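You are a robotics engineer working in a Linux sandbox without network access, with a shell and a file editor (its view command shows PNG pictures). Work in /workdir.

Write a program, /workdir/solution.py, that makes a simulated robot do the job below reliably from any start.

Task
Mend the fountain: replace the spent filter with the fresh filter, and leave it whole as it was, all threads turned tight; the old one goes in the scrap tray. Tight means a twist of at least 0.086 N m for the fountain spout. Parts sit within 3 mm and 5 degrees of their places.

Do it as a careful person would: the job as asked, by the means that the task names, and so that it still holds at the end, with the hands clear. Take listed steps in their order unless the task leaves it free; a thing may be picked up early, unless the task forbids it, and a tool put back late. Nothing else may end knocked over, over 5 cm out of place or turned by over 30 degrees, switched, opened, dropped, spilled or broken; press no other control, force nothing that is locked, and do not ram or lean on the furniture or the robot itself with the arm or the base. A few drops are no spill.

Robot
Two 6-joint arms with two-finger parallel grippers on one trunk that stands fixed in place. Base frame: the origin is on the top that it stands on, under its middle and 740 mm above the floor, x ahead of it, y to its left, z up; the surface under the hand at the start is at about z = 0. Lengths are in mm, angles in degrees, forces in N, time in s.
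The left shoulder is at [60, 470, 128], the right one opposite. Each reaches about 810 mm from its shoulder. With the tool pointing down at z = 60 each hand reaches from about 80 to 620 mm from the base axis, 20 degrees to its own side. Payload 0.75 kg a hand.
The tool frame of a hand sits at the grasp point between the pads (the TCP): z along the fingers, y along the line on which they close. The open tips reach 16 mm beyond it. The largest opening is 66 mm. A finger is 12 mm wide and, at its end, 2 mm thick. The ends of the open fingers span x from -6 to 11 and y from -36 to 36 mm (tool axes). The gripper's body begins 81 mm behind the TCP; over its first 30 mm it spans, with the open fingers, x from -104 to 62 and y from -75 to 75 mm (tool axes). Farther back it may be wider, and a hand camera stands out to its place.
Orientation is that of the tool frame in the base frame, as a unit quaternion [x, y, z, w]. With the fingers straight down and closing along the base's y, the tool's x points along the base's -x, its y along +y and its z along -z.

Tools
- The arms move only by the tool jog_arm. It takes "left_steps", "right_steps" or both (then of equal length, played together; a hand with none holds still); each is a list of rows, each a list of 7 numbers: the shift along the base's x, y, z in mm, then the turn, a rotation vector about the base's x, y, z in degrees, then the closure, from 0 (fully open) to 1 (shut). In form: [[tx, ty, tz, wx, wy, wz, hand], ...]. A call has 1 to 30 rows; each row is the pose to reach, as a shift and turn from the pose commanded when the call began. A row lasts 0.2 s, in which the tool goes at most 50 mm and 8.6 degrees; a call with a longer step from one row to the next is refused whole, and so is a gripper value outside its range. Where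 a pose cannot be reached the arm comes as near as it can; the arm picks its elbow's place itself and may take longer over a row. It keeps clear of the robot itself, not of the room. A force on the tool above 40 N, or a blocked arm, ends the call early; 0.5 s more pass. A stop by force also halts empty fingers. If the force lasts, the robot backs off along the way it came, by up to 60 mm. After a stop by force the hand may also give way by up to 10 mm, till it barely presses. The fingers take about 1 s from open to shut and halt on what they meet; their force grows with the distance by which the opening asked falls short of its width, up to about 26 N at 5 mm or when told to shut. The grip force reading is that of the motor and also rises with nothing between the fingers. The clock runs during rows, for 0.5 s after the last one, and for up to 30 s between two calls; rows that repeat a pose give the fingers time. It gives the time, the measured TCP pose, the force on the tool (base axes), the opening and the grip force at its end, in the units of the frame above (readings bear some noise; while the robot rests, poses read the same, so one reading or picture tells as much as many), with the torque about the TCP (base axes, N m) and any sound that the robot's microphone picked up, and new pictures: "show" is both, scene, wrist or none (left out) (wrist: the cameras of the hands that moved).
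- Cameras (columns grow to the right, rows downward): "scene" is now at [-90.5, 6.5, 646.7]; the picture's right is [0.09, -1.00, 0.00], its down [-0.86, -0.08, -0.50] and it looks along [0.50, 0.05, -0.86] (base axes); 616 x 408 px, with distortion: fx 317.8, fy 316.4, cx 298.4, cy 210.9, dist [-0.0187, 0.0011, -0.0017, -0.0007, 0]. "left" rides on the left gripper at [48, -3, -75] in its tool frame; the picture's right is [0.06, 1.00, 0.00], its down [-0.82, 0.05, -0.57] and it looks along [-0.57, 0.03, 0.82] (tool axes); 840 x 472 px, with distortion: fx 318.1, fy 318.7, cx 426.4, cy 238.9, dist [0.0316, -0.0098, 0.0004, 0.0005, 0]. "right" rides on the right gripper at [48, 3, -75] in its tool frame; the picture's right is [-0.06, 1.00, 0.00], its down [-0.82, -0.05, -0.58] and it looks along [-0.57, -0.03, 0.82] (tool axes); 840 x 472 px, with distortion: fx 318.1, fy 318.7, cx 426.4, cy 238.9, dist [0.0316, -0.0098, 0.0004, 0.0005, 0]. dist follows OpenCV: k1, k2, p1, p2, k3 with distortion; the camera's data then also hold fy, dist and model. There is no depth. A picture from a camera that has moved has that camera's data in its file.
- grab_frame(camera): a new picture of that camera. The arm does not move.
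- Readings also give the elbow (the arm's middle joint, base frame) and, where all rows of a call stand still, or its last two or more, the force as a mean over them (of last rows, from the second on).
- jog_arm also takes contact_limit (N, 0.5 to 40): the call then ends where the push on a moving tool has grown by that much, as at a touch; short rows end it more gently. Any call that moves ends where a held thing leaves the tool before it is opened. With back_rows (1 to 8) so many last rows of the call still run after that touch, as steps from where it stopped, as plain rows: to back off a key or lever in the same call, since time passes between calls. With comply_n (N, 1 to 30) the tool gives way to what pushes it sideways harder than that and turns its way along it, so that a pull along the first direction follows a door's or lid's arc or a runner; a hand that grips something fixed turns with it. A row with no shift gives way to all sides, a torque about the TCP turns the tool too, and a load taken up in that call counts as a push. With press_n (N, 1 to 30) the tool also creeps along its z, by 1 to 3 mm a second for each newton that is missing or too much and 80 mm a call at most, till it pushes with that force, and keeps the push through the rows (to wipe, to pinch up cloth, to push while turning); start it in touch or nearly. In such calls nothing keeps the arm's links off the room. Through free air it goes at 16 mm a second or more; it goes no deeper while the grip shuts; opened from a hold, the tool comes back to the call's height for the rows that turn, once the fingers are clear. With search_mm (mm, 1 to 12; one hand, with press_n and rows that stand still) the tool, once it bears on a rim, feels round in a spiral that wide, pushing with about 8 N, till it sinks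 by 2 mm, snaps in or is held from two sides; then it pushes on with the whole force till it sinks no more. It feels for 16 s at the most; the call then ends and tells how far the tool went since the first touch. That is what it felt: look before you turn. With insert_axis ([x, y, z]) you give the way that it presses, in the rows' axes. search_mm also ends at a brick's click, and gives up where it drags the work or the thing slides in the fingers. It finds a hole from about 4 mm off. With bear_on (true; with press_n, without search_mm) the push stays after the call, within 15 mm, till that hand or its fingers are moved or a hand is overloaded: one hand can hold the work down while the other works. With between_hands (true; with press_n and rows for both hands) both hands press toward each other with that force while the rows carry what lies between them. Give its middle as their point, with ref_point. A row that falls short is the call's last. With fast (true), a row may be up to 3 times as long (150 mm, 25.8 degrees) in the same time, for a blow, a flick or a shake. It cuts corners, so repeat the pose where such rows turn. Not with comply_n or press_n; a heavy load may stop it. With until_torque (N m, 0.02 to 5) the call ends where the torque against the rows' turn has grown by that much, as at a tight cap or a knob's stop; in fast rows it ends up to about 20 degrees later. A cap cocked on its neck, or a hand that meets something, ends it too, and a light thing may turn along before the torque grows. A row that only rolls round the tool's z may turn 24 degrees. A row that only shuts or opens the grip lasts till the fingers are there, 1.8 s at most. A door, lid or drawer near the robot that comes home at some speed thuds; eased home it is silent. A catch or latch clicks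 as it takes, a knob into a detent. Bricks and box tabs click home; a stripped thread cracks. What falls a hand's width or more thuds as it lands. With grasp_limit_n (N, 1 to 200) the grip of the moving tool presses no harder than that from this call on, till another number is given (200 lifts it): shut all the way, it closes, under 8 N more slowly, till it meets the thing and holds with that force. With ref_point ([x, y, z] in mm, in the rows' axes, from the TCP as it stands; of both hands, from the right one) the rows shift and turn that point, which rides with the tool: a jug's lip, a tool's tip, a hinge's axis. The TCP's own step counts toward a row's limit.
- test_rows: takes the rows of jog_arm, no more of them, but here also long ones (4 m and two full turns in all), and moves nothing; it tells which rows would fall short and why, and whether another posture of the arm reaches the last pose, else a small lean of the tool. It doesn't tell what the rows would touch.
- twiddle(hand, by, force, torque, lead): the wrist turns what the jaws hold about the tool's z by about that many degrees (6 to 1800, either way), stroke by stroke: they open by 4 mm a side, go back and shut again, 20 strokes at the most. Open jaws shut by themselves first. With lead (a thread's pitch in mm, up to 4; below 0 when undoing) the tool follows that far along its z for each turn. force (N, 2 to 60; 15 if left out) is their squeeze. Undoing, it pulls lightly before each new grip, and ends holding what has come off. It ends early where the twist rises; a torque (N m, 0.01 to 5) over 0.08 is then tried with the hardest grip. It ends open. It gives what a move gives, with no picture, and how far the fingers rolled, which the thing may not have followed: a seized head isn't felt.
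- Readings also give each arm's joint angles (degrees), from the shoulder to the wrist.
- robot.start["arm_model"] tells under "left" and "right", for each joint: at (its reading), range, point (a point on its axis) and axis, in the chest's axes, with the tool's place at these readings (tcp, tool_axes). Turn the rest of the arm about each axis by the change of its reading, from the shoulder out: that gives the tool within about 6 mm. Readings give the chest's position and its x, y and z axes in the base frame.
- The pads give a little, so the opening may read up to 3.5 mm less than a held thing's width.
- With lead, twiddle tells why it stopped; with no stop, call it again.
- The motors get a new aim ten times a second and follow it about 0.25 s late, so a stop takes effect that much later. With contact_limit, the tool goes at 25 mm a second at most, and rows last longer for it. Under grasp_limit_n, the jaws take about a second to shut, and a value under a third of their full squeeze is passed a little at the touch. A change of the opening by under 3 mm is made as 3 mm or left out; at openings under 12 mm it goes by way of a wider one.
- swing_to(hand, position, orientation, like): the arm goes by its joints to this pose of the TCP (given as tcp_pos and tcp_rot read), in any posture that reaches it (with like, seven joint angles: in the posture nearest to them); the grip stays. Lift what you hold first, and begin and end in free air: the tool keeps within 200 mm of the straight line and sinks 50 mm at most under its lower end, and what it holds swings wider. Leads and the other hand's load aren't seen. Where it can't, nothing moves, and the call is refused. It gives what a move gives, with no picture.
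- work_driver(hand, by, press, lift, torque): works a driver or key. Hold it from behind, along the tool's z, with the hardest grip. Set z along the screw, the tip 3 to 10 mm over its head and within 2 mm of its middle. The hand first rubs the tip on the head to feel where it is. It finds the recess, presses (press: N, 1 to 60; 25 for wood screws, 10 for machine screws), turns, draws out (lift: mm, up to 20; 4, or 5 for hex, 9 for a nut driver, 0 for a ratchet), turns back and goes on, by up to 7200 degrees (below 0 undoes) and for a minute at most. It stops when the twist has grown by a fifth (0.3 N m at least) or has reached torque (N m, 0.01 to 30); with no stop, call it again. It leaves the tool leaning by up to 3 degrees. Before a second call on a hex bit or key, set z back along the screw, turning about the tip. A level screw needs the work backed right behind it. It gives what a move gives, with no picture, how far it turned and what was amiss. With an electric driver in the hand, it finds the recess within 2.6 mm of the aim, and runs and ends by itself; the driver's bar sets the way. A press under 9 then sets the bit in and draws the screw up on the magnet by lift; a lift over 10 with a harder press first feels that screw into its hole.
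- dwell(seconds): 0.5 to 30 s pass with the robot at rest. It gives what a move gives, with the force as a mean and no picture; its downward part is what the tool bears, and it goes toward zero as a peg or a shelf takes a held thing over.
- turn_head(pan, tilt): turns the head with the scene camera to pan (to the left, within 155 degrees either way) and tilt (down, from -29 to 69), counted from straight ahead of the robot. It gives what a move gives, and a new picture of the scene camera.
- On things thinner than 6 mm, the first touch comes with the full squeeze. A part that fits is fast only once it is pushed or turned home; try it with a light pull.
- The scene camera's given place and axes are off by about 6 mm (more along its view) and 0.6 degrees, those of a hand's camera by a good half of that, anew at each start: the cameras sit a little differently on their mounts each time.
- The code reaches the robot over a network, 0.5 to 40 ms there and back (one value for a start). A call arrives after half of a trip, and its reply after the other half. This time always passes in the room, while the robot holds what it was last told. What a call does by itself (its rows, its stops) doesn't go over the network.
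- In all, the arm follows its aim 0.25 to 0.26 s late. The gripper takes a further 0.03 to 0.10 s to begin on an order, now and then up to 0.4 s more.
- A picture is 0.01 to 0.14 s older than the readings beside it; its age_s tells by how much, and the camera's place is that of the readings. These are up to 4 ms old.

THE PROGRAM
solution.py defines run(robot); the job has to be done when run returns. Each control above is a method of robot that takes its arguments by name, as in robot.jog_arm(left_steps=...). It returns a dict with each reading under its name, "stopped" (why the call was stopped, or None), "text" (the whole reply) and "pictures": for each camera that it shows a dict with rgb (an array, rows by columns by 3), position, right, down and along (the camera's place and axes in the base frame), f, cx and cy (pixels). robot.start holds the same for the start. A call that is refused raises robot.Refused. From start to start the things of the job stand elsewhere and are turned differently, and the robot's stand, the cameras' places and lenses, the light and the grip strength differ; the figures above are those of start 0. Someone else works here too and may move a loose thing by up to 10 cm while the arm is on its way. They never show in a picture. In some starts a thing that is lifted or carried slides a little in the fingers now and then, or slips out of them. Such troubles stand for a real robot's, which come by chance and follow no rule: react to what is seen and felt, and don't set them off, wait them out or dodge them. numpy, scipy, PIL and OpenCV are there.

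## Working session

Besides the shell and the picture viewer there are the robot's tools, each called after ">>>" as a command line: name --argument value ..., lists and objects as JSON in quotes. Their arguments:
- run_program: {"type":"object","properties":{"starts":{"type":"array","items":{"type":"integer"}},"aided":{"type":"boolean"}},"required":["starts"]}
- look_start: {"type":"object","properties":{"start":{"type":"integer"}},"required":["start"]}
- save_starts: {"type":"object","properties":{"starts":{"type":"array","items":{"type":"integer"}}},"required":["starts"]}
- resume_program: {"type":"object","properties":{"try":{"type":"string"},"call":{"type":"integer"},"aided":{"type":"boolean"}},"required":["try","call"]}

Start 0 reads:
clock: 0.0
left_tcp_pos: [344.7, 237.5, 263.7]
left_tcp_rot: [0.001, 1.0, 0.006, -0.007]
left_contact_force: [0.0, -0.2, 0.6]
left_ft_torque: [0.04, -0.02, 0.03]
left_grip_width: 66.0
left_gripper_force: 0.0
left_joint angles: [39.3, 2.7, 0.0, 79.9, 0.0, 98.5, 39.1]
left_elbow: [117.1, 423.3, 425.1]
right_tcp_pos: [269.1, -103.1, 304.4]
right_tcp_rot: [-0.003, 1.0, -0.008, -0.006]
right_contact_force: [-0.2, -1.0, -0.2]
right_ft_torque: [-0.02, -0.01, 0.02]
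right_grip_width: 66.0
right_gripper_force: 0.0
right_joint angles: [60.3, 17.3, 0.0, 51.7, 0.2, 112.1, 59.9]
right_elbow: [132.0, -343.0, 397.0]
chest position: [-0.0, 0.1, 128.1]
chest axes: [[1.0, 0.0, 0.0], [0.0, 1.0, 0.0], [0.0, 0.0, 1.0]]
head pan, tilt: [5.4, 59.9]
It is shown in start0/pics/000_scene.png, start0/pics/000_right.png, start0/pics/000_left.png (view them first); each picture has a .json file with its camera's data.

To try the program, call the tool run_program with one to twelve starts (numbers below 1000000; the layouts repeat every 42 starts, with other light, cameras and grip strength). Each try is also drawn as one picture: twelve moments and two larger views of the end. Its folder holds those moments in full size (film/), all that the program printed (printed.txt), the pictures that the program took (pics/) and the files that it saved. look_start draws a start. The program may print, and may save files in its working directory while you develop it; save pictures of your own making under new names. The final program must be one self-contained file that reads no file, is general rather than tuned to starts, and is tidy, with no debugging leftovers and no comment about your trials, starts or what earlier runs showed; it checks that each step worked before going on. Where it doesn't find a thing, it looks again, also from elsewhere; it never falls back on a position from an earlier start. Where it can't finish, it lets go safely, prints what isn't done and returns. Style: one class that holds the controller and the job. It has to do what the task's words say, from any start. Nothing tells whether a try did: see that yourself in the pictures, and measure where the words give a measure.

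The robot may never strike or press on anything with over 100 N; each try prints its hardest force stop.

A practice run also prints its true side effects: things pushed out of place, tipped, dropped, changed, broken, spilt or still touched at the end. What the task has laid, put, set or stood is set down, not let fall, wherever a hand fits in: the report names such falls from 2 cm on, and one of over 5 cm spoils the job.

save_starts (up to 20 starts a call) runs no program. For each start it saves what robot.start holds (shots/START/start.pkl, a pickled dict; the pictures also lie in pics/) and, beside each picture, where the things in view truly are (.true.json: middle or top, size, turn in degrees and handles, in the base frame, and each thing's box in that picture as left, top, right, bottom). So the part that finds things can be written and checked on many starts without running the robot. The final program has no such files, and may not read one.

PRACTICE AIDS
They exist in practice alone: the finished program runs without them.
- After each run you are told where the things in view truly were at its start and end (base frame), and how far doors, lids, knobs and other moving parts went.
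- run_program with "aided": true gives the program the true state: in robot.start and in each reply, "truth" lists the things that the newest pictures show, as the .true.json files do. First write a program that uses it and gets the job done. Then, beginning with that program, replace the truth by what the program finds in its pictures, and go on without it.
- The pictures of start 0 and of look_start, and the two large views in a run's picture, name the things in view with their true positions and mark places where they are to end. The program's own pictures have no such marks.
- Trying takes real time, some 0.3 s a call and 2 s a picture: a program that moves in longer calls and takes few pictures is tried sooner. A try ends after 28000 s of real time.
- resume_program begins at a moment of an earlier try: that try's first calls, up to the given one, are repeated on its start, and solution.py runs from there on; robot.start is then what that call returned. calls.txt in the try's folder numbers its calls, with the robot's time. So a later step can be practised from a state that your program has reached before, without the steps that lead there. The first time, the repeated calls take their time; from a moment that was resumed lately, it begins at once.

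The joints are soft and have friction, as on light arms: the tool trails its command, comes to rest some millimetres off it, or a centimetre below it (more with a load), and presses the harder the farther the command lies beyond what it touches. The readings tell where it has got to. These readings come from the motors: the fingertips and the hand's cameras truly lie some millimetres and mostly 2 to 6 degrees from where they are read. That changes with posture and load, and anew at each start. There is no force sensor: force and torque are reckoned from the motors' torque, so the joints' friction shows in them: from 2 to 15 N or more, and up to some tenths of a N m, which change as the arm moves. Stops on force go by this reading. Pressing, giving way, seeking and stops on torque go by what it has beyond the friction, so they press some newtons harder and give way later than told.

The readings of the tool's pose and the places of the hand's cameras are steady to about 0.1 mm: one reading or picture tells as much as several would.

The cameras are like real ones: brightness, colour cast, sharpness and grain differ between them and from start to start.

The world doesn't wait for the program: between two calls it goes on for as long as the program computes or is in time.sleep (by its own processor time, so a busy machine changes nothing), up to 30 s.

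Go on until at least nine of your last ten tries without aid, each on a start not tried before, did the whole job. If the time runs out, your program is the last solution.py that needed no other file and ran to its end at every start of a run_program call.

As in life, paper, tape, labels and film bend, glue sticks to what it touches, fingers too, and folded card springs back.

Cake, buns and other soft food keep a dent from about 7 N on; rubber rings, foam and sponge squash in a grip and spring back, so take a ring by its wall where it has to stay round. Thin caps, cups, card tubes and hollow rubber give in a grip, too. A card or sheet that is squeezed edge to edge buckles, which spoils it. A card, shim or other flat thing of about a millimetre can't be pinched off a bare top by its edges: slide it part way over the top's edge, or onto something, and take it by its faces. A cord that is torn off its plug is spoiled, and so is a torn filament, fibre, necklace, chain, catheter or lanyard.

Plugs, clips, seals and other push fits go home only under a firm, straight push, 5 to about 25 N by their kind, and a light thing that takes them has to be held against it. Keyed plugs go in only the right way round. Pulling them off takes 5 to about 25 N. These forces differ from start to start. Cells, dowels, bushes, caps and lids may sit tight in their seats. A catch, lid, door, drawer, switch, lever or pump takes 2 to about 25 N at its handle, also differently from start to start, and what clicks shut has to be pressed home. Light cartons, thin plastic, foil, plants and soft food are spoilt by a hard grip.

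```bash
cd /workdir; ls -laR . | head -50; cat start0/pics/*.json; nproc; free -g; python3 -c "import cv2, scipy, numpy; print(cv2.__version__, scipy.__version__, numpy.__version__)"; pip list 2>/dev/null
```

```text
.:
total 16
drwxr-xr-x  4 agent agent 4096 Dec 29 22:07 .
drwxr-xr-x 22 root  root  4096 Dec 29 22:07 ..
drwxr-xr-x  2 agent agent 4096 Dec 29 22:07 pics
drwxr-xr-x  3 agent agent 4096 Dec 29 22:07 start0

./pics:
total 8
drwxr-xr-x 2 agent agent 4096 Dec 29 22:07 .
drwxr-xr-x 4 agent agent 4096 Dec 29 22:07 ..

./start0:
total 12
drwxr-xr-x 3 agent agent 4096 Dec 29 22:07 .
drwxr-xr-x 4 agent agent 4096 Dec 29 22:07 ..
drwxr-xr-x 2 agent agent 4096 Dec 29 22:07 pics

./start0/pics:
total 1224
drwxr-xr-x 2 agent agent   4096 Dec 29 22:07 .
drwxr-xr-x 3 agent agent   4096 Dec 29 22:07 ..
-rw-r--r-- 1 agent agent    273 Jan  1  1970 000_left.json
-rw-r--r-- 1 agent agent 390337 Jan  1  1970 000_left.png
-rw-r--r-- 1 agent agent    275 Jan  1  1970 000_right.json
-rw-r--r-- 1 agent agent 454789 Jan  1  1970 000_right.png
-rw-r--r-- 1 agent agent    268 Jan  1  1970 000_scene.json
-rw-r--r-- 1 agent agent 380677 Jan  1  1970 000_scene.png
{"position": [297.5, 232.5, 338.9], "right": [-0.0574, 0.9983, 0.0115], "down": [0.8244, 0.0409, 0.5645], "along": [0.5631, 0.0419, -0.8253], "f": 318.1, "cx": 426.4, "cy": 238.9, "fy": 318.7, "dist": [0.0316, -0.0098, 0.0004, 0.0005, 0], "model": "radial", "age_s": 0.041}{"position": [221.6, -100.2, 379.9], "right": [0.0521, 0.9985, -0.018], "down": [0.8229, -0.0327, 0.5673], "along": [0.5658, -0.0444, -0.8234], "f": 318.1, "cx": 426.4, "cy": 238.9, "fy": 318.7, "dist": [0.0316, -0.0098, 0.0004, 0.0005, 0], "model": "radial", "age_s": 0.025}{"position": [-90.5, 6.5, 646.7], "right": [0.0936, -0.9956, 0.0], "down": [-0.8609, -0.0809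, -0.5022], "along": [0.5, 0.047, -0.8647], "f": 317.8, "cx": 298.4, "cy": 210.9, "fy": 316.4, "dist": [-0.0187, 0.0011, -0.0017, -0.0007, 0], "model": "radial", "age_s": 0.03}2
               total        used        free      shared  buff/cache   available
Mem:               3           0           3           0           0           3
Swap:              0           0           0
4.12.0 1.16.1 2.3.5
```

View /workdir/start0/pics/000_scene.png

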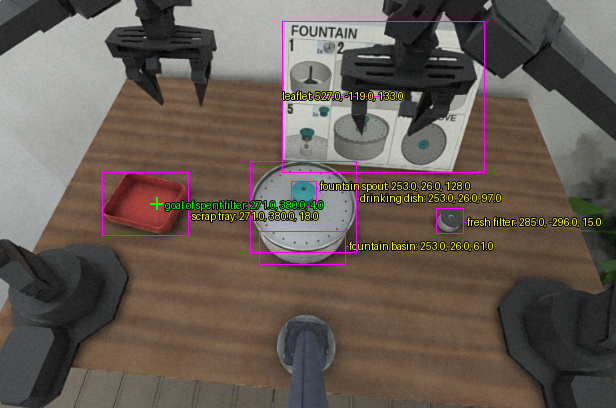

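View /workdir/start0/pics/000_right.png

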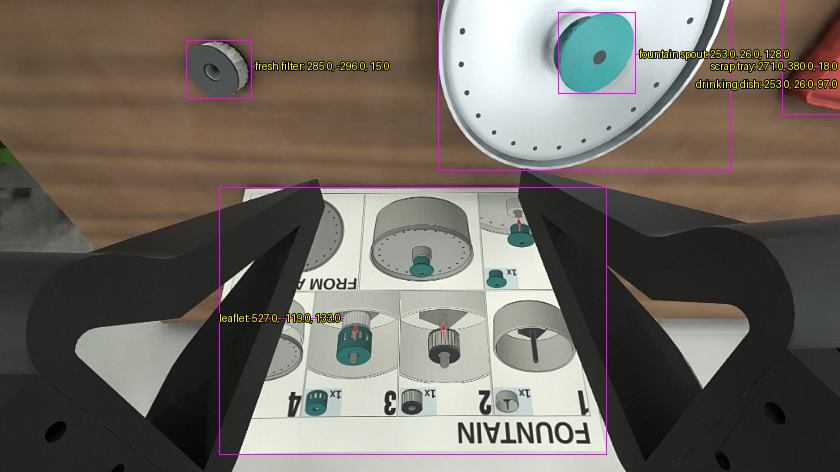

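View /workdir/start0/pics/000_left.png

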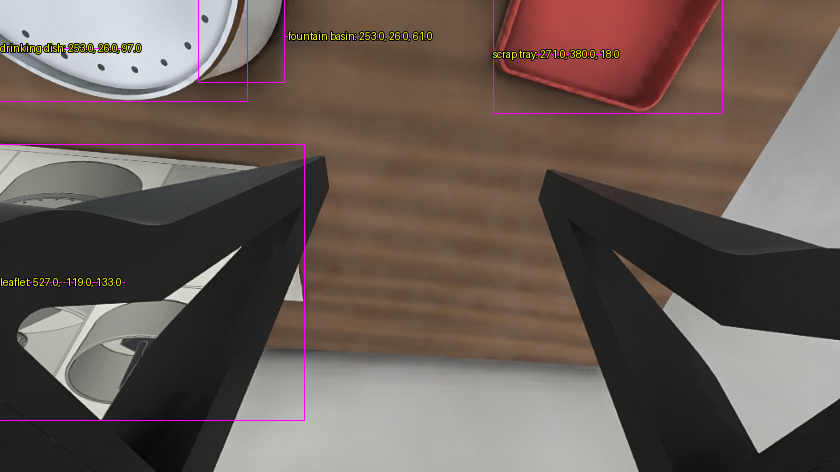

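>>> save_starts --starts '[0,1,2,3,4,5,6,7,8,9,10,11,12,13,14,15,16,17,18,19]'

```text
shots/0: start.pkl, pics/000_scene.true.json, pics/000_right.true.json, pics/000_left.true.json
shots/1: start.pkl, pics/000_scene.true.json, pics/000_right.true.json, pics/000_left.true.json
shots/2: start.pkl, pics/000_scene.true.json, pics/000_right.true.json, pics/000_left.true.json
shots/3: start.pkl, pics/000_scene.true.json, pics/000_right.true.json, pics/000_left.true.json
shots/4: start.pkl, pics/000_scene.true.json, pics/000_right.true.json, pics/000_left.true.json
shots/5: start.pkl, pics/000_scene.true.json, pics/000_right.true.json, pics/000_left.true.json
shots/6: start.pkl, pics/000_scene.true.json, pics/000_right.true.json, pics/000_left.true.json
shots/7: start.pkl, pics/000_scene.true.json, pics/000_right.true.json, pics/000_left.true.json
shots/8: start.pkl, pics/000_scene.true.json, pics/000_right.true.json, pics/000_left.true.json
shots/9: start.pkl, pics/000_scene.true.json, pics/000_right.true.json, pics/000_left.true.json
shots/10: start.pkl, pics/000_scene.true.json, pics/000_right.true.json, pics/000_left.true.json
shots/11: start.pkl, pics/000_scene.true.json, pics/000_right.true.json, pics/000_left.true.json
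shots/12: start.pkl, pics/000_scene.true.json, pics/000_right.true.json, pics/000_left.true.json
shots/13: start.pkl, pics/000_scene.true.json, pics/000_right.true.json, pics/000_left.true.json
shots/14: start.pkl, pics/000_scene.true.json, pics/000_right.true.json, pics/000_left.true.json
shots/15: start.pkl, pics/000_scene.true.json, pics/000_right.true.json, pics/000_left.true.json
shots/16: start.pkl, pics/000_scene.true.json, pics/000_right.true.json, pics/000_left.true.json
shots/17: start.pkl, pics/000_scene.true.json, pics/000_right.true.json, pics/000_left.true.json
shots/18: start.pkl, pics/000_scene.true.json, pics/000_right.true.json, pics/000_left.true.json
shots/19: start.pkl, pics/000_scene.true.json, pics/000_right.true.json, pics/000_left.true.json
```

>>> look_start --start 1

```text
clock: 0.0
left_tcp_pos: [308.6, 173.9, 262.9]
left_tcp_rot: [0.002, 1.0, 0.009, -0.007]
left_contact_force: [-0.4, -0.2, 0.2]
left_ft_torque: [-0.02, -0.01, -0.01]
left_grip_width: 66.0
left_gripper_force: 0.1
left_joint angles: [50.0, 6.7, 0.0, 75.0, 0.0, 99.6, 49.7]
left_elbow: [120.9, 397.9, 418.9]
right_tcp_pos: [272.4, -94.3, 297.5]
right_tcp_rot: [-0.004, 1.0, -0.01, -0.006]
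right_contact_force: [0.5, 0.4, 0.8]
right_ft_torque: [-0.05, -0.02, -0.01]
right_grip_width: 66.0
right_gripper_force: 0.1
right_joint angles: [60.5, 19.2, 0.0, 50.2, 0.1, 111.9, 60.1]
right_elbow: [135.8, -335.0, 391.8]
chest position: [-0.1, -0.2, 128.1]
chest axes: [[1.0, 0.0, 0.0], [0.0, 1.0, 0.0], [0.0, 0.0, 1.0]]
head pan, tilt: [18.4, 66.8]
pictures: runs/002_start1/pics/000_scene.png, runs/002_start1/pics/000_right.png, runs/002_start1/pics/000_left.png
```

```bash
cd /workdir; ls; cat shots/0/pics/000_scene.true.json; echo; cat shots/0/pics/000_right.true.json; echo; python3 -c "
import pickle
d=pickle.load(open('shots/0/start.pkl','rb'))
for k,v in d.items():
    if k=='pictures':
        for c,p in v.items(): print(c,{a:(b if a!='rgb' else b.shape) for a,b in p.items()})
    else: print(k,':',v)
"
```

```text
pics
runs
shots
start0
{"time_s": 0.0, "things": [{"name": "fountain basin", "centre": [253.0, 26.0, 61.0], "size": [200.0, 200.0, 122.0], "yaw": -81.0, "tilt": 0, "foot_top_z": [0.0, 123.0], "box": [259, 231, 345, 264]}, {"name": "fresh filter", "centre": [285.0, -296.0, 15.0], "size": [46.0, 46.0, 30.0], "yaw": -64.0, "tilt": 0, "foot_top_z": [0.0, 30.0], "box": [436, 208, 463, 233]}, {"name": "drinking dish", "centre": [253.0, 26.0, 97.0], "size": [206.0, 206.0, 31.0], "yaw": -81.0, "tilt": 0, "foot_top_z": [81.0, 112.0], "box": [250, 161, 356, 252]}, {"name": "fountain spout", "centre": [253.0, 26.0, 128.0], "size": [46.0, 46.0, 32.0], "yaw": -81.0, "tilt": 0, "foot_top_z": [112.0, 144.0], "box": [291, 181, 316, 206]}, {"name": "scrap", "top": [271.0, 380.0, 4.0], "size": [144.0, 114.0], "yaw": -100.0}, {"name": "scrap tray", "centre": [271.0, 380.0, 18.0], "size": [150.0, 120.0, 35.0], "yaw": -100.0, "tilt": 0, "foot_top_z": [0.0, 35.0], "box": [102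, 172, 188, 235]}, {"name": "leaflet", "centre": [527.0, -119.0, 133.0], "size": [420.0, 193.0, 265.0], "yaw": -90.0, "tilt": 0, "foot_top_z": [0.0, 265.0], "box": [282, 21, 484, 172]}]}
{"time_s": 0.0, "things": [{"name": "fountain basin", "centre": [253.0, 26.0, 61.0], "size": [200.0, 200.0, 122.0], "yaw": -81.0, "tilt": 0, "foot_top_z": [0.0, 123.0]}, {"name": "fresh filter", "centre": [285.0, -296.0, 15.0], "size": [46.0, 46.0, 30.0], "yaw": -64.0, "tilt": 0, "foot_top_z": [0.0, 30.0], "box": [186, 40, 251, 98]}, {"name": "drinking dish", "centre": [253.0, 26.0, 97.0], "size": [206.0, 206.0, 31.0], "yaw": -81.0, "tilt": 0, "foot_top_z": [81.0, 112.0], "box": [438, -5, 730, 170]}, {"name": "fountain spout", "centre": [253.0, 26.0, 128.0], "size": [46.0, 46.0, 32.0], "yaw": -81.0, "tilt": 0, "foot_top_z": [112.0, 144.0], "box": [558, 12, 635, 93]}, {"name": "scrap", "top": [271.0, 380.0, 4.0], "size": [144.0, 114.0], "yaw": -100.0}, {"name": "scrap tray", "centre": [271.0, 380.0, 18.0], "size": [150.0, 120.0, 35.0], "yaw": -100.0, "tilt": 0, "foot_top_z": [0.0, 35.0], "box": [782, -5, 858, 114]}, {"name": "leaflet", "centre": [527.0, -119.0, 133.0], "size": [420.0, 193.0, 265.0], "yaw": -90.0, "tilt": 0, "foot_top_z": [0.0, 265.0], "box": [219, 187, 606, 454]}]}
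stopped : None
text : clock: 0.0
left_tcp_pos: [344.7, 237.5, 263.7]
left_tcp_rot: [0.001, 1.0, 0.006, -0.007]
left_contact_force: [0.0, -0.2, 0.6]
left_ft_torque: [0.04, -0.02, 0.03]
left_grip_width: 66.0
left_gripper_force: 0.0
left_joint angles: [39.3, 2.7, 0.0, 79.9, 0.0, 98.5, 39.1]
left_elbow: [117.1, 423.3, 425.1]
right_tcp_pos: [269.1, -103.1, 304.4]
right_tcp_rot: [-0.003, 1.0, -0.008, -0.006]
right_contact_force: [-0.2, -1.0, -0.2]
right_ft_torque: [-0.02, -0.01, 0.02]
right_grip_width: 66.0
right_gripper_force: 0.0
right_joint angles: [60.3, 17.3, 0.0, 51.7, 0.2, 112.1, 59.9]
right_elbow: [132.0, -343.0, 397.0]
chest position: [-0.0, 0.1, 128.1]
chest axes: [[1.0, 0.0, 0.0], [0.0, 1.0, 0.0], [0.0, 0.0, 1.0]]
head pan, tilt: [5.4, 59.9]
clock : 0.0
left_tcp_pos : [344.7, 237.5, 263.7]
left_tcp_rot : [0.001, 1.0, 0.006, -0.007]
left_contact_force : [0.0, -0.2, 0.6]
left_ft_torque : [0.04, -0.02, 0.03]
left_grip_width : 66.0
left_gripper_force : 0.0
left_joint angles : [39.3, 2.7, 0.0, 79.9, 0.0, 98.5, 39.1]
left_elbow : [117.1, 423.3, 425.1]
right_tcp_pos : [269.1, -103.1, 304.4]
right_tcp_rot : [-0.003, 1.0, -0.008, -0.006]
right_contact_force : [-0.2, -1.0, -0.2]
right_ft_torque : [-0.02, -0.01, 0.02]
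right_grip_width : 66.0
right_gripper_force : 0.0
right_joint angles : [60.3, 17.3, 0.0, 51.7, 0.2, 112.1, 59.9]
right_elbow : [132.0, -343.0, 397.0]
chest position : [-0.0, 0.1, 128.1]
chest axes : [[1.0, 0.0, 0.0], [0.0, 1.0, 0.0], [0.0, 0.0, 1.0]]
head pan, tilt : [5.4, 59.9]
scene {'position': array([-90.5,   6.5, 646.7]), 'right': array([ 0.0936, -0.9956,  0.    ]), 'down': array([-0.8609, -0.0809, -0.5022]), 'along': array([ 0.5   ,  0.047 , -0.8647]), 'f': 317.8, 'cx': 298.4, 'cy': 210.9, 'fy': 316.4, 'dist': array([-0.0187,  0.0011, -0.0017, -0.0007,  0.    ]), 'model': 'radial', 'age_s': 0.03, 'rgb': (408, 616, 3)}
right {'position': array([ 221.6, -100.2,  379.9]), 'right': array([ 0.0521,  0.9985, -0.018 ]), 'down': array([ 0.8229, -0.0327,  0.5673]), 'along': array([ 0.5658, -0.0444, -0.8234]), 'f': 318.1, 'cx': 426.4, 'cy': 238.9, 'fy': 318.7, 'dist': array([ 0.0316, -0.0098,  0.0004,  0.0005,  0.    ]), 'model': 'radial', 'age_s': 0.025, 'rgb': (472, 840, 3)}
left {'position': array([297.5, 232.5, 338.9]), 'right': array([-0.0574,  0.9983,  0.0115]), 'down': array([0.8244, 0.0409, 0.5645]), 'along': array([ 0.5631,  0.0419, -0.8253]), 'f': 318.1, 'cx': 426.4, 'cy': 238.9, 'fy': 318.7, 'dist': array([ 0.0316, -0.0098,  0.0004,  0.0005,  0.    ]), 'model': 'radial', 'age_s': 0.041, 'rgb': (472, 840, 3)}
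arm_model : {'left': {'at': [39.26, 2.72, 0.01, 79.89, 0.03, 98.49, 39.07], 'range': [[-175.0, 175.0], [-104.0, 70.0], [0.0, 0.0], [2.0, 178.0], [-175.0, 175.0], [-105.0, 126.0], [-175.0, 175.0]], 'point': [[60.0, 470.0, -48.0], [60.0, 470.0, 0.0], [60.0, 470.0, 0.0], [117.1, 423.4, 296.9], [270.6, 297.9, 322.6], [347.4, 235.1, 335.5], [345.8, 236.3, 230.7]], 'axis': [[0.0, 0.0, -1.0], [0.6328, 0.7743, 0.0], [0.0, 0.0, 0.0], [0.6328, 0.7743, 0.0], [-0.7679, 0.6275, -0.1286], [0.6328, 0.7743, -0.0006], [0.0152, -0.0117, 0.9998]], 'slides': [False, False, False, False, False, False, False], 'tcp': [344.5, 237.4, 135.8], 'tool_axes': [[-0.9999, 0.0025, 0.0145], [0.0027, 0.9999, 0.0117], [-0.0144, 0.0117, -0.9998]]}, 'right': {'at': [60.29, 17.3, 0.0, 51.72, 0.15, 112.12, 59.89], 'range': [[-175.0, 175.0], [-104.0, 70.0], [0.0, 0.0], [2.0, 178.0], [-175.0, 175.0], [-105.0, 126.0], [-175.0, 175.0]], 'point': [[60.0, -470.0, -48.0], [60.0, -470.0, 0.0], [60.0, -470.0, 0.0], [132.4, -343.1, 268.7], [224.9, -180.9, 340.3], [271.2, -99.8, 376.1], [269.9, -101.5, 271.4]], 'axis': [[0.0, 0.0, 1.0], [-0.8686, 0.4956, 0.0], [0.0, 0.0, 0.0], [-0.8686, 0.4956, 0.0], [0.4627, 0.811, 0.358], [-0.869, 0.4947, 0.0025], [-0.0121, -0.0161, -0.9998]], 'slides': [False, False, False, False, False, False, False], 'tcp': [268.9, -103.0, 176.4], 'tool_axes': [[-0.9999, -0.0071, 0.0114], [-0.0073, 0.9998, -0.0161], [-0.0113, -0.0161, -0.9998]]}}
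```

>>> save_starts --starts '[20,21,22,23,24,25,26,27,28,29,30,31,32,33,34,35,36,37,38,39]'

```text
shots/20: start.pkl, pics/000_scene.true.json, pics/000_right.true.json, pics/000_left.true.json
shots/21: start.pkl, pics/000_scene.true.json, pics/000_right.true.json, pics/000_left.true.json
shots/22: start.pkl, pics/000_scene.true.json, pics/000_right.true.json, pics/000_left.true.json
shots/23: start.pkl, pics/000_scene.true.json, pics/000_right.true.json, pics/000_left.true.json
shots/24: start.pkl, pics/000_scene.true.json, pics/000_right.true.json, pics/000_left.true.json
shots/25: start.pkl, pics/000_scene.true.json, pics/000_right.true.json, pics/000_left.true.json
shots/26: start.pkl, pics/000_scene.true.json, pics/000_right.true.json, pics/000_left.true.json
shots/27: start.pkl, pics/000_scene.true.json, pics/000_right.true.json, pics/000_left.true.json
shots/28: start.pkl, pics/000_scene.true.json, pics/000_right.true.json, pics/000_left.true.json
shots/29: start.pkl, pics/000_scene.true.json, pics/000_right.true.json, pics/000_left.true.json
shots/30: start.pkl, pics/000_scene.true.json, pics/000_right.true.json, pics/000_left.true.json
shots/31: start.pkl, pics/000_scene.true.json, pics/000_right.true.json, pics/000_left.true.json
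shots/32: start.pkl, pics/000_scene.true.json, pics/000_right.true.json, pics/000_left.true.json
shots/33: start.pkl, pics/000_scene.true.json, pics/000_right.true.json, pics/000_left.true.json
shots/34: start.pkl, pics/000_scene.true.json, pics/000_right.true.json, pics/000_left.true.json
shots/35: start.pkl, pics/000_scene.true.json, pics/000_right.true.json, pics/000_left.true.json
shots/36: start.pkl, pics/000_scene.true.json, pics/000_right.true.json, pics/000_left.true.json
shots/37: start.pkl, pics/000_scene.true.json, pics/000_right.true.json, pics/000_left.true.json
shots/38: start.pkl, pics/000_scene.true.json, pics/000_right.true.json, pics/000_left.true.json
shots/39: start.pkl, pics/000_scene.true.json, pics/000_right.true.json, pics/000_left.true.json
```

>>> save_starts --starts '[40,41,42,43,44,45]'

```text
shots/40: start.pkl, pics/000_scene.true.json, pics/000_right.true.json, pics/000_left.true.json
shots/41: start.pkl, pics/000_scene.true.json, pics/000_right.true.json, pics/000_left.true.json
shots/42: start.pkl, pics/000_scene.true.json, pics/000_right.true.json, pics/000_left.true.json
shots/43: start.pkl, pics/000_scene.true.json, pics/000_right.true.json, pics/000_left.true.json
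shots/44: start.pkl, pics/000_scene.true.json, pics/000_right.true.json, pics/000_left.true.json
shots/45: start.pkl, pics/000_scene.true.json, pics/000_right.true.json, pics/000_left.true.json
```

```bash
cd /workdir; python3 -c "
import pickle, json, glob
for s in range(46):
    d=pickle.load(open(f'shots/{s}/start.pkl','rb'))
    th={}
    for f in glob.glob(f'shots/{s}/pics/*.true.json'):
        for t in json.load(open(f))['things']: th[t['name']]=t
    o=[]
    for n in ['fountain basin','drinking dish','fountain spout','fresh filter','scrap tray','leaflet']:
        t=th.get(n)
        if t is None: o.append(n+' NONE'); continue
        o.append('%s %s y%d %s'%(n.split()[-1][:5],[int(x) for x in t['centre']],t['yaw'],[int(x) for x in t['size']] if n!='leaflet' else ''))
    extra=[n for n in th if n not in ['fountain basin','drinking dish','fountain spout','fresh filter','scrap tray','leaflet','scrap']]
    print(s,' | '.join(o),extra)
"
python3 -c "
import pickle
for s in range(46):
    d=pickle.load(open(f'shots/{s}/start.pkl','rb'))
    print(s,d['left_tcp_pos'],d['right_tcp_pos'],d['head pan, tilt'],d['chest position'],d['pictures']['scene']['position'],d['pictures']['scene']['f'],d['pictures']['left']['f'],d['pictures']['right']['f'], d['arm_model']['left']['point'][0])
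"
```

```text
0 basin [253, 26, 61] y-81 [200, 200, 122] | dish [253, 26, 97] y-81 [206, 206, 31] | spout [253, 26, 128] y-81 [46, 46, 32] | filte [285, -296, 15] y-64 [46, 46, 30] | tray [271, 380, 18] y-100 [150, 120, 35] | leafl [527, -119, 133] y-90  []
1 basin [167, -4, 61] y-86 [200, 200, 122] | dish [167, -4, 97] y-86 [206, 206, 31] | spout [167, -4, 128] y-86 [46, 46, 32] | filte [300, -168, 15] y-25 [46, 46, 30] | tray [160, 259, 18] y-123 [150, 120, 35] | leafl [489, -140, 133] y-90  []
2 basin [228, 40, 61] y-142 [200, 200, 122] | dish [228, 40, 97] y-142 [206, 206, 31] | spout [228, 40, 128] y-142 [46, 46, 32] | filte [211, -144, 15] y12 [46, 46, 30] | tray [269, 324, 18] y-122 [150, 120, 35] | leafl [502, 119, 133] y-94  []
3 basin [210, 17, 61] y-66 [200, 200, 122] | dish [210, 17, 97] y-66 [206, 206, 31] | spout [210, 17, 128] y-66 [46, 46, 32] | filte [289, -239, 15] y126 [46, 46, 30] | tray [259, 269, 18] y-121 [150, 120, 35] | leafl [509, -171, 133] y-98  []
4 basin [226, 42, 61] y-79 [200, 200, 122] | dish [226, 42, 97] y-79 [206, 206, 31] | spout [226, 42, 128] y-79 [46, 46, 32] | filte [341, -174, 15] y174 [46, 46, 30] | tray [257, 280, 18] y-80 [150, 120, 35] | leafl [510, -123, 133] y-84  []
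5 basin [307, -57, 61] y-87 [200, 200, 122] | dish [307, -57, 97] y-87 [206, 206, 31] | spout [307, -57, 128] y-87 [46, 46, 32] | filte [341, -234, 15] y82 [46, 46, 30] | tray [288, 412, 18] y-55 [150, 120, 35] | leafl [580, 152, 133] y-84  []
6 basin [257, 3, 61] y-35 [200, 200, 122] | dish [257, 3, 97] y-35 [206, 206, 31] | spout [257, 3, 128] y-35 [46, 46, 32] | filte [349, -249, 15] y150 [46, 46, 30] | tray [333, 262, 18] y-128 [150, 120, 35] | leafl [559, -75, 133] y-88  []
7 basin [209, -44, 61] y-61 [200, 200, 122] | dish [209, -44, 97] y-61 [206, 206, 31] | spout [209, -44, 128] y-61 [46, 46, 32] | filte [259, -228, 15] y-52 [46, 46, 30] | tray [249, 292, 18] y-82 [150, 120, 35] | leafl [508, -52, 133] y-95  []
8 basin [218, -19, 61] y-44 [200, 200, 122] | dish [218, -19, 97] y-44 [206, 206, 31] | spout [218, -19, 128] y-44 [46, 46, 32] | filte [204, -282, 15] y168 [46, 46, 30] | tray [297, 250, 18] y-61 [150, 120, 35] | leafl [520, -18, 133] y-89  []
9 basin [265, 23, 61] y-44 [200, 200, 122] | dish [265, 23, 97] y-44 [206, 206, 31] | spout [265, 23, 128] y-44 [46, 46, 32] | filte [313, -262, 15] y160 [46, 46, 30] | tray [354, 273, 18] y-110 [150, 120, 35] | leafl [556, 6, 133] y-89  []
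10 basin [301, 5, 61] y-135 [200, 200, 122] | dish [301, 5, 97] y-135 [206, 206, 31] | spout [301, 5, 128] y-135 [46, 46, 32] | filte [321, -225, 15] y-123 [46, 46, 30] | tray [201, 269, 18] y-101 [150, 120, 35] | leafl [594, 5, 133] y-88  []
11 basin [278, 149, 61] y-90 [200, 200, 122] | dish [278, 149, 97] y-90 [206, 206, 31] | spout [278, 149, 128] y-90 [46, 46, 32] | filte [191, -130, 15] y86 [46, 46, 30] | tray [287, 395, 18] y-78 [150, 120, 35] | leaflet NONE []
12 basin [300, 18, 61] y-57 [200, 200, 122] | dish [300, 18, 97] y-57 [206, 206, 31] | spout [300, 18, 128] y-57 [46, 46, 32] | filte [310, -247, 15] y-18 [46, 46, 30] | tray [334, 325, 18] y-69 [150, 120, 35] | leafl [560, -25, 133] y-91  []
13 basin [317, 21, 61] y-49 [200, 200, 122] | dish [317, 21, 97] y-49 [206, 206, 31] | spout [317, 21, 128] y-49 [46, 46, 32] | filte [82, -78, 15] y-156 [46, 46, 30] | tray [329, 315, 18] y-102 [150, 120, 35] | leafl [584, -10, 133] y-87  []
14 basin [334, 14, 61] y-89 [200, 200, 122] | dish [334, 14, 97] y-89 [206, 206, 31] | spout [334, 14, 128] y-89 [46, 46, 32] | filte [208, -299, 15] y111 [46, 46, 30] | tray [217, 267, 18] y-102 [150, 120, 35] | leafl [560, 42, 133] y-88  []
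15 basin [270, 94, 61] y-130 [200, 200, 122] | dish [270, 94, 97] y-130 [206, 206, 31] | spout [270, 94, 128] y-130 [46, 46, 32] | filte [376, -104, 15] y31 [46, 46, 30] | tray [267, 382, 18] y-80 [150, 120, 35] | leafl [590, 104, 133] y-83  []
16 basin [266, -57, 61] y-123 [200, 200, 122] | dish [266, -57, 97] y-123 [206, 206, 31] | spout [266, -57, 128] y-123 [46, 46, 32] | filte [81, -246, 15] y55 [46, 46, 30] | tray [229, 262, 18] y-105 [150, 120, 35] | leafl [544, -49, 133] y-96  []
17 basin [195, -1, 61] y-78 [200, 200, 122] | dish [195, -1, 97] y-78 [206, 206, 31] | spout [195, -1, 128] y-78 [46, 46, 32] | filte [414, -143, 15] y-143 [46, 46, 30] | tray [316, 253, 18] y-57 [150, 120, 35] | leafl [582, 96, 133] y-88  []
18 basin [181, -39, 61] y-103 [200, 200, 122] | dish [181, -39, 97] y-103 [206, 206, 31] | spout [181, -39, 128] y-103 [46, 46, 32] | filte [296, -299, 15] y-57 [46, 46, 30] | tray [327, 297, 18] y-68 [150, 120, 35] | leafl [507, -79, 133] y-78  []
19 basin [227, -18, 61] y-94 [200, 200, 122] | dish [227, -18, 97] y-94 [206, 206, 31] | spout [227, -18, 128] y-94 [46, 46, 32] | filte [342, -226, 15] y14 [46, 46, 30] | tray [268, 349, 18] y-57 [150, 120, 35] | leafl [567, -92, 133] y-102  []
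20 basin [282, -112, 61] y-97 [200, 200, 122] | dish [282, -112, 97] y-97 [206, 206, 31] | spout [282, -112, 128] y-97 [46, 46, 32] | filte [109, -148, 15] y144 [46, 46, 30] | tray [280, 264, 18] y-99 [150, 120, 35] | leafl [533, -132, 133] y-88  []
21 basin [214, -150, 61] y-95 [200, 200, 122] | dish [214, -150, 97] y-95 [206, 206, 31] | spout [214, -150, 128] y-95 [46, 46, 32] | filte [184, -350, 15] y-86 [46, 46, 30] | tray [259, 253, 18] y-105 [150, 120, 35] | leafl [465, -184, 133] y-96  []
22 basin [346, 23, 61] y-98 [200, 200, 122] | dish [346, 23, 97] y-98 [206, 206, 31] | spout [346, 23, 128] y-98 [46, 46, 32] | filte [263, -249, 15] y-171 [46, 46, 30] | tray [212, 268, 18] y-70 [150, 120, 35] | leafl [584, 122, 133] y-89  []
23 basin [231, -2, 61] y-72 [200, 200, 122] | dish [231, -2, 97] y-72 [206, 206, 31] | spout [231, -2, 128] y-72 [46, 46, 32] | filte [306, -204, 15] y-88 [46, 46, 30] | tray [227, 295, 18] y-88 [150, 120, 35] | leafl [518, 2, 133] y-91  []
24 basin [228, -47, 61] y-143 [200, 200, 122] | dish [228, -47, 97] y-143 [206, 206, 31] | spout [228, -47, 128] y-143 [46, 46, 32] | filte [298, -262, 15] y77 [46, 46, 30] | tray [262, 219, 18] y-111 [150, 120, 35] | leafl [513, -47, 133] y-95  []
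25 basin [257, 33, 61] y-78 [200, 200, 122] | dish [257, 33, 97] y-78 [206, 206, 31] | spout [257, 33, 128] y-78 [46, 46, 32] | filte [311, -186, 15] y4 [46, 46, 30] | tray [258, 259, 18] y-106 [150, 120, 35] | leafl [544, -59, 133] y-94  []
26 basin [334, -31, 61] y-99 [200, 200, 122] | dish [334, -31, 97] y-99 [206, 206, 31] | spout [334, -31, 128] y-99 [46, 46, 32] | filte [347, -269, 15] y-110 [46, 46, 30] | tray [393, 261, 18] y-89 [150, 120, 35] | leafl [583, 106, 133] y-86  []
27 basin [284, 25, 61] y-155 [200, 200, 122] | dish [284, 25, 97] y-155 [206, 206, 31] | spout [284, 25, 128] y-155 [46, 46, 32] | filte [385, -313, 15] y-155 [46, 46, 30] | tray [419, 362, 18] y-76 [150, 120, 35] | leafl [561, -101, 133] y-90  []
28 basin [318, -35, 61] y-126 [200, 200, 122] | dish [318, -35, 97] y-126 [206, 206, 31] | spout [318, -35, 128] y-126 [46, 46, 32] | filte [308, -242, 15] y137 [46, 46, 30] | tray [263, 226, 18] y-63 [150, 120, 35] | leafl [584, 103, 133] y-88  []
29 basin [325, -56, 61] y-58 [200, 200, 122] | dish [325, -56, 97] y-58 [206, 206, 31] | spout [325, -56, 128] y-58 [46, 46, 32] | filte [411, -287, 15] y34 [46, 46, 30] | tray [251, 383, 18] y-98 [150, 120, 35] | leafl [584, -8, 133] y-88  []
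30 basin [335, 32, 61] y-54 [200, 200, 122] | dish [335, 32, 97] y-54 [206, 206, 31] | spout [335, 32, 128] y-54 [46, 46, 32] | filte [415, -229, 15] y59 [46, 46, 30] | tray [428, 272, 18] y-83 [150, 120, 35] | leafl [602, -45, 133] y-91  []
31 basin [333, 71, 61] y-83 [200, 200, 122] | dish [333, 71, 97] y-83 [206, 206, 31] | spout [333, 71, 128] y-83 [46, 46, 32] | filte [327, -205, 15] y-84 [46, 46, 30] | tray [254, 379, 18] y-103 [150, 120, 35] | leafl [580, 70, 133] y-88  []
32 basin [243, 27, 61] y-91 [200, 200, 122] | dish [243, 27, 97] y-91 [206, 206, 31] | spout [243, 27, 128] y-91 [46, 46, 32] | filte [224, -245, 15] y-7 [46, 46, 30] | tray [252, 286, 18] y-123 [150, 120, 35] | leafl [596, -50, 133] y-85  []
33 basin [283, 32, 61] y-137 [200, 200, 122] | dish [283, 32, 97] y-137 [206, 206, 31] | spout [283, 32, 128] y-137 [46, 46, 32] | filte [258, -176, 15] y5 [46, 46, 30] | tray [379, 352, 18] y-86 [150, 120, 35] | leafl [548, -28, 133] y-92  []
34 basin [260, 98, 61] y-106 [200, 200, 122] | dish [260, 98, 97] y-106 [206, 206, 31] | spout [260, 98, 128] y-106 [46, 46, 32] | filte [336, -324, 15] y-35 [46, 46, 30] | tray [317, 367, 18] y-75 [150, 120, 35] | leafl [554, 54, 133] y-78  []
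35 basin [260, -47, 61] y-147 [200, 200, 122] | dish [260, -47, 97] y-147 [206, 206, 31] | spout [260, -47, 128] y-147 [46, 46, 32] | filte [287, -280, 15] y-140 [46, 46, 30] | tray [207, 232, 18] y-115 [150, 120, 35] | leafl [535, -84, 133] y-92  []
36 basin [253, 52, 61] y-148 [200, 200, 122] | dish [253, 52, 97] y-148 [206, 206, 31] | spout [253, 52, 128] y-148 [46, 46, 32] | filte [282, -256, 15] y99 [46, 46, 30] | tray [306, 289, 18] y-81 [150, 120, 35] | leafl [566, 100, 133] y-101  []
37 basin [273, 59, 61] y-98 [200, 200, 122] | dish [273, 59, 97] y-98 [206, 206, 31] | spout [273, 59, 128] y-98 [46, 46, 32] | filte [97, -206, 15] y-99 [46, 46, 30] | tray [267, 382, 18] y-64 [150, 120, 35] | leafl [574, -66, 133] y-81  []
38 basin [207, 74, 61] y-107 [200, 200, 122] | dish [207, 74, 97] y-107 [206, 206, 31] | spout [207, 74, 128] y-107 [46, 46, 32] | filte [225, -337, 15] y-60 [46, 46, 30] | tray [246, 315, 18] y-75 [150, 120, 35] | leafl [501, 23, 133] y-82  []
39 basin [324, 50, 61] y-93 [200, 200, 122] | dish [324, 50, 97] y-93 [206, 206, 31] | spout [324, 50, 128] y-93 [46, 46, 32] | filte [167, -84, 15] y142 [46, 46, 30] | tray [218, 272, 18] y-106 [150, 120, 35] | leafl [555, -80, 133] y-87  []
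40 basin [232, 0, 61] y-107 [200, 200, 122] | dish [232, 0, 97] y-107 [206, 206, 31] | spout [232, 0, 128] y-107 [46, 46, 32] | filte [255, -215, 15] y83 [46, 46, 30] | tray [185, 305, 18] y-63 [150, 120, 35] | leafl [490, 53, 133] y-89  []
41 basin [193, -68, 61] y-71 [200, 200, 122] | dish [193, -68, 97] y-71 [206, 206, 31] | spout [193, -68, 128] y-71 [46, 46, 32] | filte [304, -286, 15] y132 [46, 46, 30] | tray [141, 283, 18] y-73 [150, 120, 35] | leafl [527, -112, 133] y-89  []
42 basin [253, 26, 61] y-81 [200, 200, 122] | dish [253, 26, 97] y-81 [206, 206, 31] | spout [253, 26, 128] y-81 [46, 46, 32] | filte [285, -296, 15] y-64 [46, 46, 30] | tray [271, 380, 18] y-100 [150, 120, 35] | leafl [527, -119, 133] y-90  []
43 basin [167, -4, 61] y-86 [200, 200, 122] | dish [167, -4, 97] y-86 [206, 206, 31] | spout [167, -4, 128] y-86 [46, 46, 32] | filte [300, -168, 15] y-25 [46, 46, 30] | tray [160, 259, 18] y-123 [150, 120, 35] | leafl [489, -140, 133] y-90  []
44 basin [228, 40, 61] y-142 [200, 200, 122] | dish [228, 40, 97] y-142 [206, 206, 31] | spout [228, 40, 128] y-142 [46, 46, 32] | filte [211, -144, 15] y12 [46, 46, 30] | tray [269, 324, 18] y-122 [150, 120, 35] | leafl [502, 119, 133] y-94  []
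45 basin [210, 17, 61] y-66 [200, 200, 122] | dish [210, 17, 97] y-66 [206, 206, 31] | spout [210, 17, 128] y-66 [46, 46, 32] | filte [289, -239, 15] y126 [46, 46, 30] | tray [259, 269, 18] y-121 [150, 120, 35] | leafl [509, -171, 133] y-98  []
0 [344.7, 237.5, 263.7] [269.1, -103.1, 304.4] [5.4, 59.9] [-0.0, 0.1, 128.1] [-90.5   6.5 646.7] 317.8 318.1 318.1 [60.0, 470.0, -48.0]
1 [308.6, 173.9, 262.9] [272.4, -94.3, 297.5] [18.4, 66.8] [-0.1, -0.2, 128.1] [-102.4   19.1  638.7] 301.0 318.1 318.1 [60.0, 470.0, -48.0]
2 [326.0, 262.3, 263.6] [284.9, -40.5, 261.5] [26.0, 57.5] [0.1, 0.0, 128.0] [-94.7  31.8 649.6] 276.9 318.1 318.1 [60.0, 470.0, -48.0]
3 [320.1, 149.8, 262.9] [270.6, -100.7, 300.3] [5.7, 62.5] [0.0, 0.1, 128.0] [-93.9   6.5 643.5] 298.8 318.1 318.1 [60.0, 470.0, -48.0]
4 [312.6, 166.4, 263.1] [342.7, -79.8, 261.4] [7.3, 61.6] [-0.2, -0.0, 128.0] [-92.9   8.6 644.6] 317.0 318.1 318.1 [60.0, 470.0, -48.0]
5 [328.9, 128.7, 262.2] [300.1, -187.0, 262.8] [21.9, 67.1] [-0.1, -0.0, 127.8] [-104.    22.5  638.4] 278.3 318.1 318.1 [60.0, 470.0, -48.0]
6 [319.4, 151.7, 263.0] [331.7, -119.4, 262.7] [4.0, 58.7] [-0.2, -0.1, 127.9] [-89.    5.  648.1] 288.5 318.1 318.1 [60.0, 470.0, -48.0]
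7 [282.0, 68.4, 300.9] [298.2, -191.2, 296.2] [18.3, 61.4] [-0.1, -0.0, 128.0] [-95.6  21.3 644.9] 319.8 318.1 318.1 [60.0, 470.0, -48.0]
8 [338.2, 103.4, 261.9] [306.5, -175.3, 263.5] [-12.7, 63.4] [-0.0, 0.2, 128.1] [-96.3 -14.3 642.5] 300.0 318.1 318.1 [60.0, 470.0, -48.0]
9 [307.7, 175.3, 284.7] [269.8, -100.7, 286.8] [-5.9, 58.1] [0.0, -0.1, 128.1] [-88.6  -7.3 648.8] 256.7 318.1 318.1 [60.0, 470.0, -48.0]
10 [310.6, 168.9, 262.5] [331.2, -120.0, 262.2] [8.4, 55.0] [0.0, 0.1, 128.0] [-85.4  11.1 652.9] 273.8 318.1 318.1 [60.0, 470.0, -48.0]
11 [365.1, 416.5, 293.2] [300.3, -470.4, 324.2] [16.2, 57.0] [0.0, 0.2, 128.1] [-89.7  20.5 650.2] 325.3 318.1 318.1 [60.0, 470.0, -48.0]
12 [321.5, 147.7, 262.8] [334.2, -111.0, 262.0] [7.1, 58.9] [0.1, 0.1, 128.2] [-89.7   8.8 647.8] 335.9 318.1 318.1 [60.0, 470.0, -48.0]
13 [258.7, 129.0, 301.2] [276.0, -82.7, 296.7] [16.8, 59.2] [-0.1, 0.1, 128.1] [-92.5  20.5 647.5] 269.1 318.1 318.1 [60.0, 470.0, -48.0]
14 [331.0, 123.2, 261.8] [316.8, -155.0, 262.7] [4.7, 53.6] [-0.2, 0.0, 127.9] [-83.3   6.3 654.6] 254.3 318.1 318.1 [60.0, 470.0, -48.0]
15 [313.0, 278.8, 263.7] [300.3, -470.5, 324.4] [24.8, 63.6] [0.1, -0.0, 128.0] [-101.    27.3  642.3] 294.6 318.1 318.1 [60.0, 470.0, -48.0]
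16 [282.8, 54.3, 261.9] [306.7, -175.1, 263.1] [0.7, 61.6] [-0.1, 0.2, 127.8] [-92.5   0.9 644.5] 319.9 318.1 318.1 [60.0, 470.0, -48.0]
17 [266.7, 112.3, 299.3] [320.9, -145.9, 262.5] [21.0, 60.3] [-0.2, 0.1, 127.9] [-95.4  24.8 646.1] 275.0 318.1 318.1 [60.0, 470.0, -48.0]
18 [330.1, 125.6, 262.0] [307.7, -173.8, 263.4] [15.1, 59.2] [-0.0, 0.2, 127.9] [-91.9  18.3 647.4] 258.7 318.1 318.1 [60.0, 470.0, -48.0]
19 [335.8, 109.1, 261.8] [336.7, -103.4, 262.2] [11.8, 63.9] [0.1, 0.0, 127.9] [-96.7  13.3 641.9] 251.7 318.1 318.1 [60.0, 470.0, -48.0]
20 [286.6, 35.6, 261.0] [317.1, -273.1, 264.1] [13.3, 57.2] [-0.1, -0.0, 127.9] [-89.   16.8 650. ] 256.1 318.1 318.1 [60.0, 470.0, -48.0]
21 [395.5, 469.2, 258.1] [339.8, -415.6, 264.5] [-5.0, 63.9] [-0.0, -0.1, 127.9] [-95.6  -5.6 641.9] 285.1 318.1 318.1 [60.0, 470.0, -48.0]
22 [301.5, 184.8, 262.8] [266.5, -109.2, 286.4] [12.0, 51.3] [-0.0, 0.1, 128.1] [-82.3  16.5 657.9] 289.6 318.1 318.1 [60.0, 470.0, -48.0]
23 [314.4, 162.3, 287.5] [336.2, -104.4, 262.0] [22.3, 67.9] [0.1, -0.1, 127.9] [-105.1   22.5  637.6] 261.1 318.1 318.1 [60.0, 470.0, -48.0]
24 [282.6, 57.9, 261.3] [343.8, -237.5, 263.3] [-0.4, 56.0] [0.1, 0.0, 127.9] [-8.570e+01 -6.000e-01  6.515e+02] 339.1 318.1 318.1 [60.0, 470.0, -48.0]
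25 [305.4, 178.3, 263.3] [328.9, -127.1, 262.0] [18.6, 53.1] [-0.1, -0.1, 128.0] [-86.5  24.7 655.4] 287.0 318.1 318.1 [60.0, 470.0, -48.0]
26 [340.5, 95.8, 261.9] [322.6, -141.8, 262.4] [12.5, 51.8] [-0.0, -0.0, 127.9] [-83.   17.1 657.2] 266.7 318.1 318.1 [60.0, 470.0, -48.0]
27 [315.8, 159.5, 263.2] [264.9, -112.4, 287.9] [15.6, 52.8] [0.2, 0.0, 128.0] [-84.9  21.  655.8] 261.3 318.1 318.1 [60.0, 470.0, -48.0]
28 [266.8, 111.8, 294.5] [315.5, -158.9, 262.9] [15.6, 64.3] [0.2, -0.1, 128.0] [-98.3  17.3 641.5] 286.8 318.1 318.1 [60.0, 470.0, -48.0]
29 [326.3, 136.8, 262.5] [315.8, -158.8, 263.7] [7.5, 59.5] [-0.0, -0.1, 128.0] [-90.4   9.2 647.1] 276.8 318.1 318.1 [60.0, 470.0, -48.0]
30 [310.5, 170.6, 302.5] [328.2, -129.3, 262.5] [12.5, 46.4] [0.2, 0.1, 127.9] [-77.7  18.2 664.9] 257.3 318.1 318.1 [60.0, 470.0, -48.0]
31 [327.7, 260.8, 286.9] [284.4, -43.7, 261.0] [26.2, 57.7] [0.0, 0.1, 127.9] [-95.1  32.  649.3] 258.8 318.1 318.1 [60.0, 470.0, -48.0]
32 [302.0, 185.5, 305.6] [343.2, -79.8, 261.9] [11.1, 54.0] [-0.0, -0.1, 128.0] [-84.8  14.8 654.2] 289.5 318.1 318.1 [60.0, 470.0, -48.0]
33 [300.9, 186.7, 263.7] [281.9, -55.0, 261.6] [18.0, 59.5] [0.1, -0.1, 128.0] [-93.2  21.7 647.1] 322.9 318.1 318.1 [60.0, 470.0, -48.0]
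34 [294.9, 195.7, 263.2] [300.5, -469.5, 324.1] [5.6, 59.1] [-0.0, -0.0, 128.0] [-89.7   6.8 647.5] 329.5 318.1 318.1 [60.0, 470.0, -48.0]
35 [273.1, 94.8, 297.0] [343.5, -238.4, 263.8] [2.4, 59.8] [0.0, -0.0, 128.1] [-90.2   2.9 646.7] 312.2 318.1 318.1 [60.0, 470.0, -48.0]
36 [299.7, 188.6, 305.6] [343.5, -77.4, 261.6] [1.6, 59.5] [-0.1, 0.0, 128.1] [-89.8   1.9 647.1] 286.1 318.1 318.1 [60.0, 470.0, -48.0]
37 [329.8, 258.4, 283.9] [286.9, -23.2, 261.4] [21.0, 59.6] [0.0, -0.2, 127.9] [-94.6  25.2 647. ] 283.5 318.1 318.1 [60.0, 470.0, -48.0]
38 [341.2, 241.5, 263.8] [285.7, -39.0, 261.5] [-1.0, 62.9] [0.1, -0.1, 128.0] [-94.2  -1.1 643. ] 324.6 318.1 318.1 [60.0, 470.0, -48.0]
39 [300.5, 186.5, 263.0] [341.0, -85.8, 261.7] [23.8, 55.5] [-0.0, -0.1, 127.9] [-91.5  30.2 652.1] 287.3 318.1 318.1 [60.0, 470.0, -48.0]
40 [328.6, 129.6, 262.5] [331.9, -117.9, 262.3] [22.8, 60.2] [-0.2, 0.1, 128.0] [-96.1  26.9 646.3] 309.6 318.1 318.1 [60.0, 470.0, -48.0]
41 [283.7, 52.2, 261.7] [320.7, -268.5, 264.1] [21.0, 68.7] [0.1, 0.1, 128.0] [-105.7   20.9  636.8] 251.7 318.1 318.1 [60.0, 470.0, -48.0]
42 [298.1, 192.0, 295.5] [334.3, -110.8, 262.4] [3.3, 59.7] [-0.0, 0.1, 128.1] [-90.1   4.  646.9] 289.0 318.1 318.1 [60.0, 470.0, -48.0]
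43 [256.0, 135.5, 301.4] [333.6, -113.2, 262.1] [8.2, 65.4] [0.1, -0.1, 128.0] [-98.    9.  640.3] 312.7 318.1 318.1 [60.0, 470.0, -48.0]
44 [335.6, 249.8, 263.4] [286.1, -29.0, 261.4] [22.1, 63.1] [-0.1, 0.1, 127.9] [-99.1  24.8 642.9] 277.4 318.1 318.1 [60.0, 470.0, -48.0]
45 [320.5, 149.0, 262.8] [334.6, -111.0, 262.3] [3.2, 62.7] [0.1, -0.1, 128.1] [-93.9   3.6 643.3] 291.5 318.1 318.1 [60.0, 470.0, -48.0]
```

```bash
cd /workdir; mkdir -p tmp; python3 -c "
import pickle, numpy as np
from PIL import Image
for k in range(4):
    ims=[]
    for s in range(k*12,k*12+12):
        s=min(s,45)
        d=pickle.load(open(f'shots/{s}/start.pkl','rb'))
        ims.append(d['pictures']['scene']['rgb'])
    g=np.vstack([np.hstack(ims[i*3:i*3+3]) for i in range(4)])
    Image.fromarray(g).save(f'tmp/scenes{k}.png')
"
```

```text
(no output)
```

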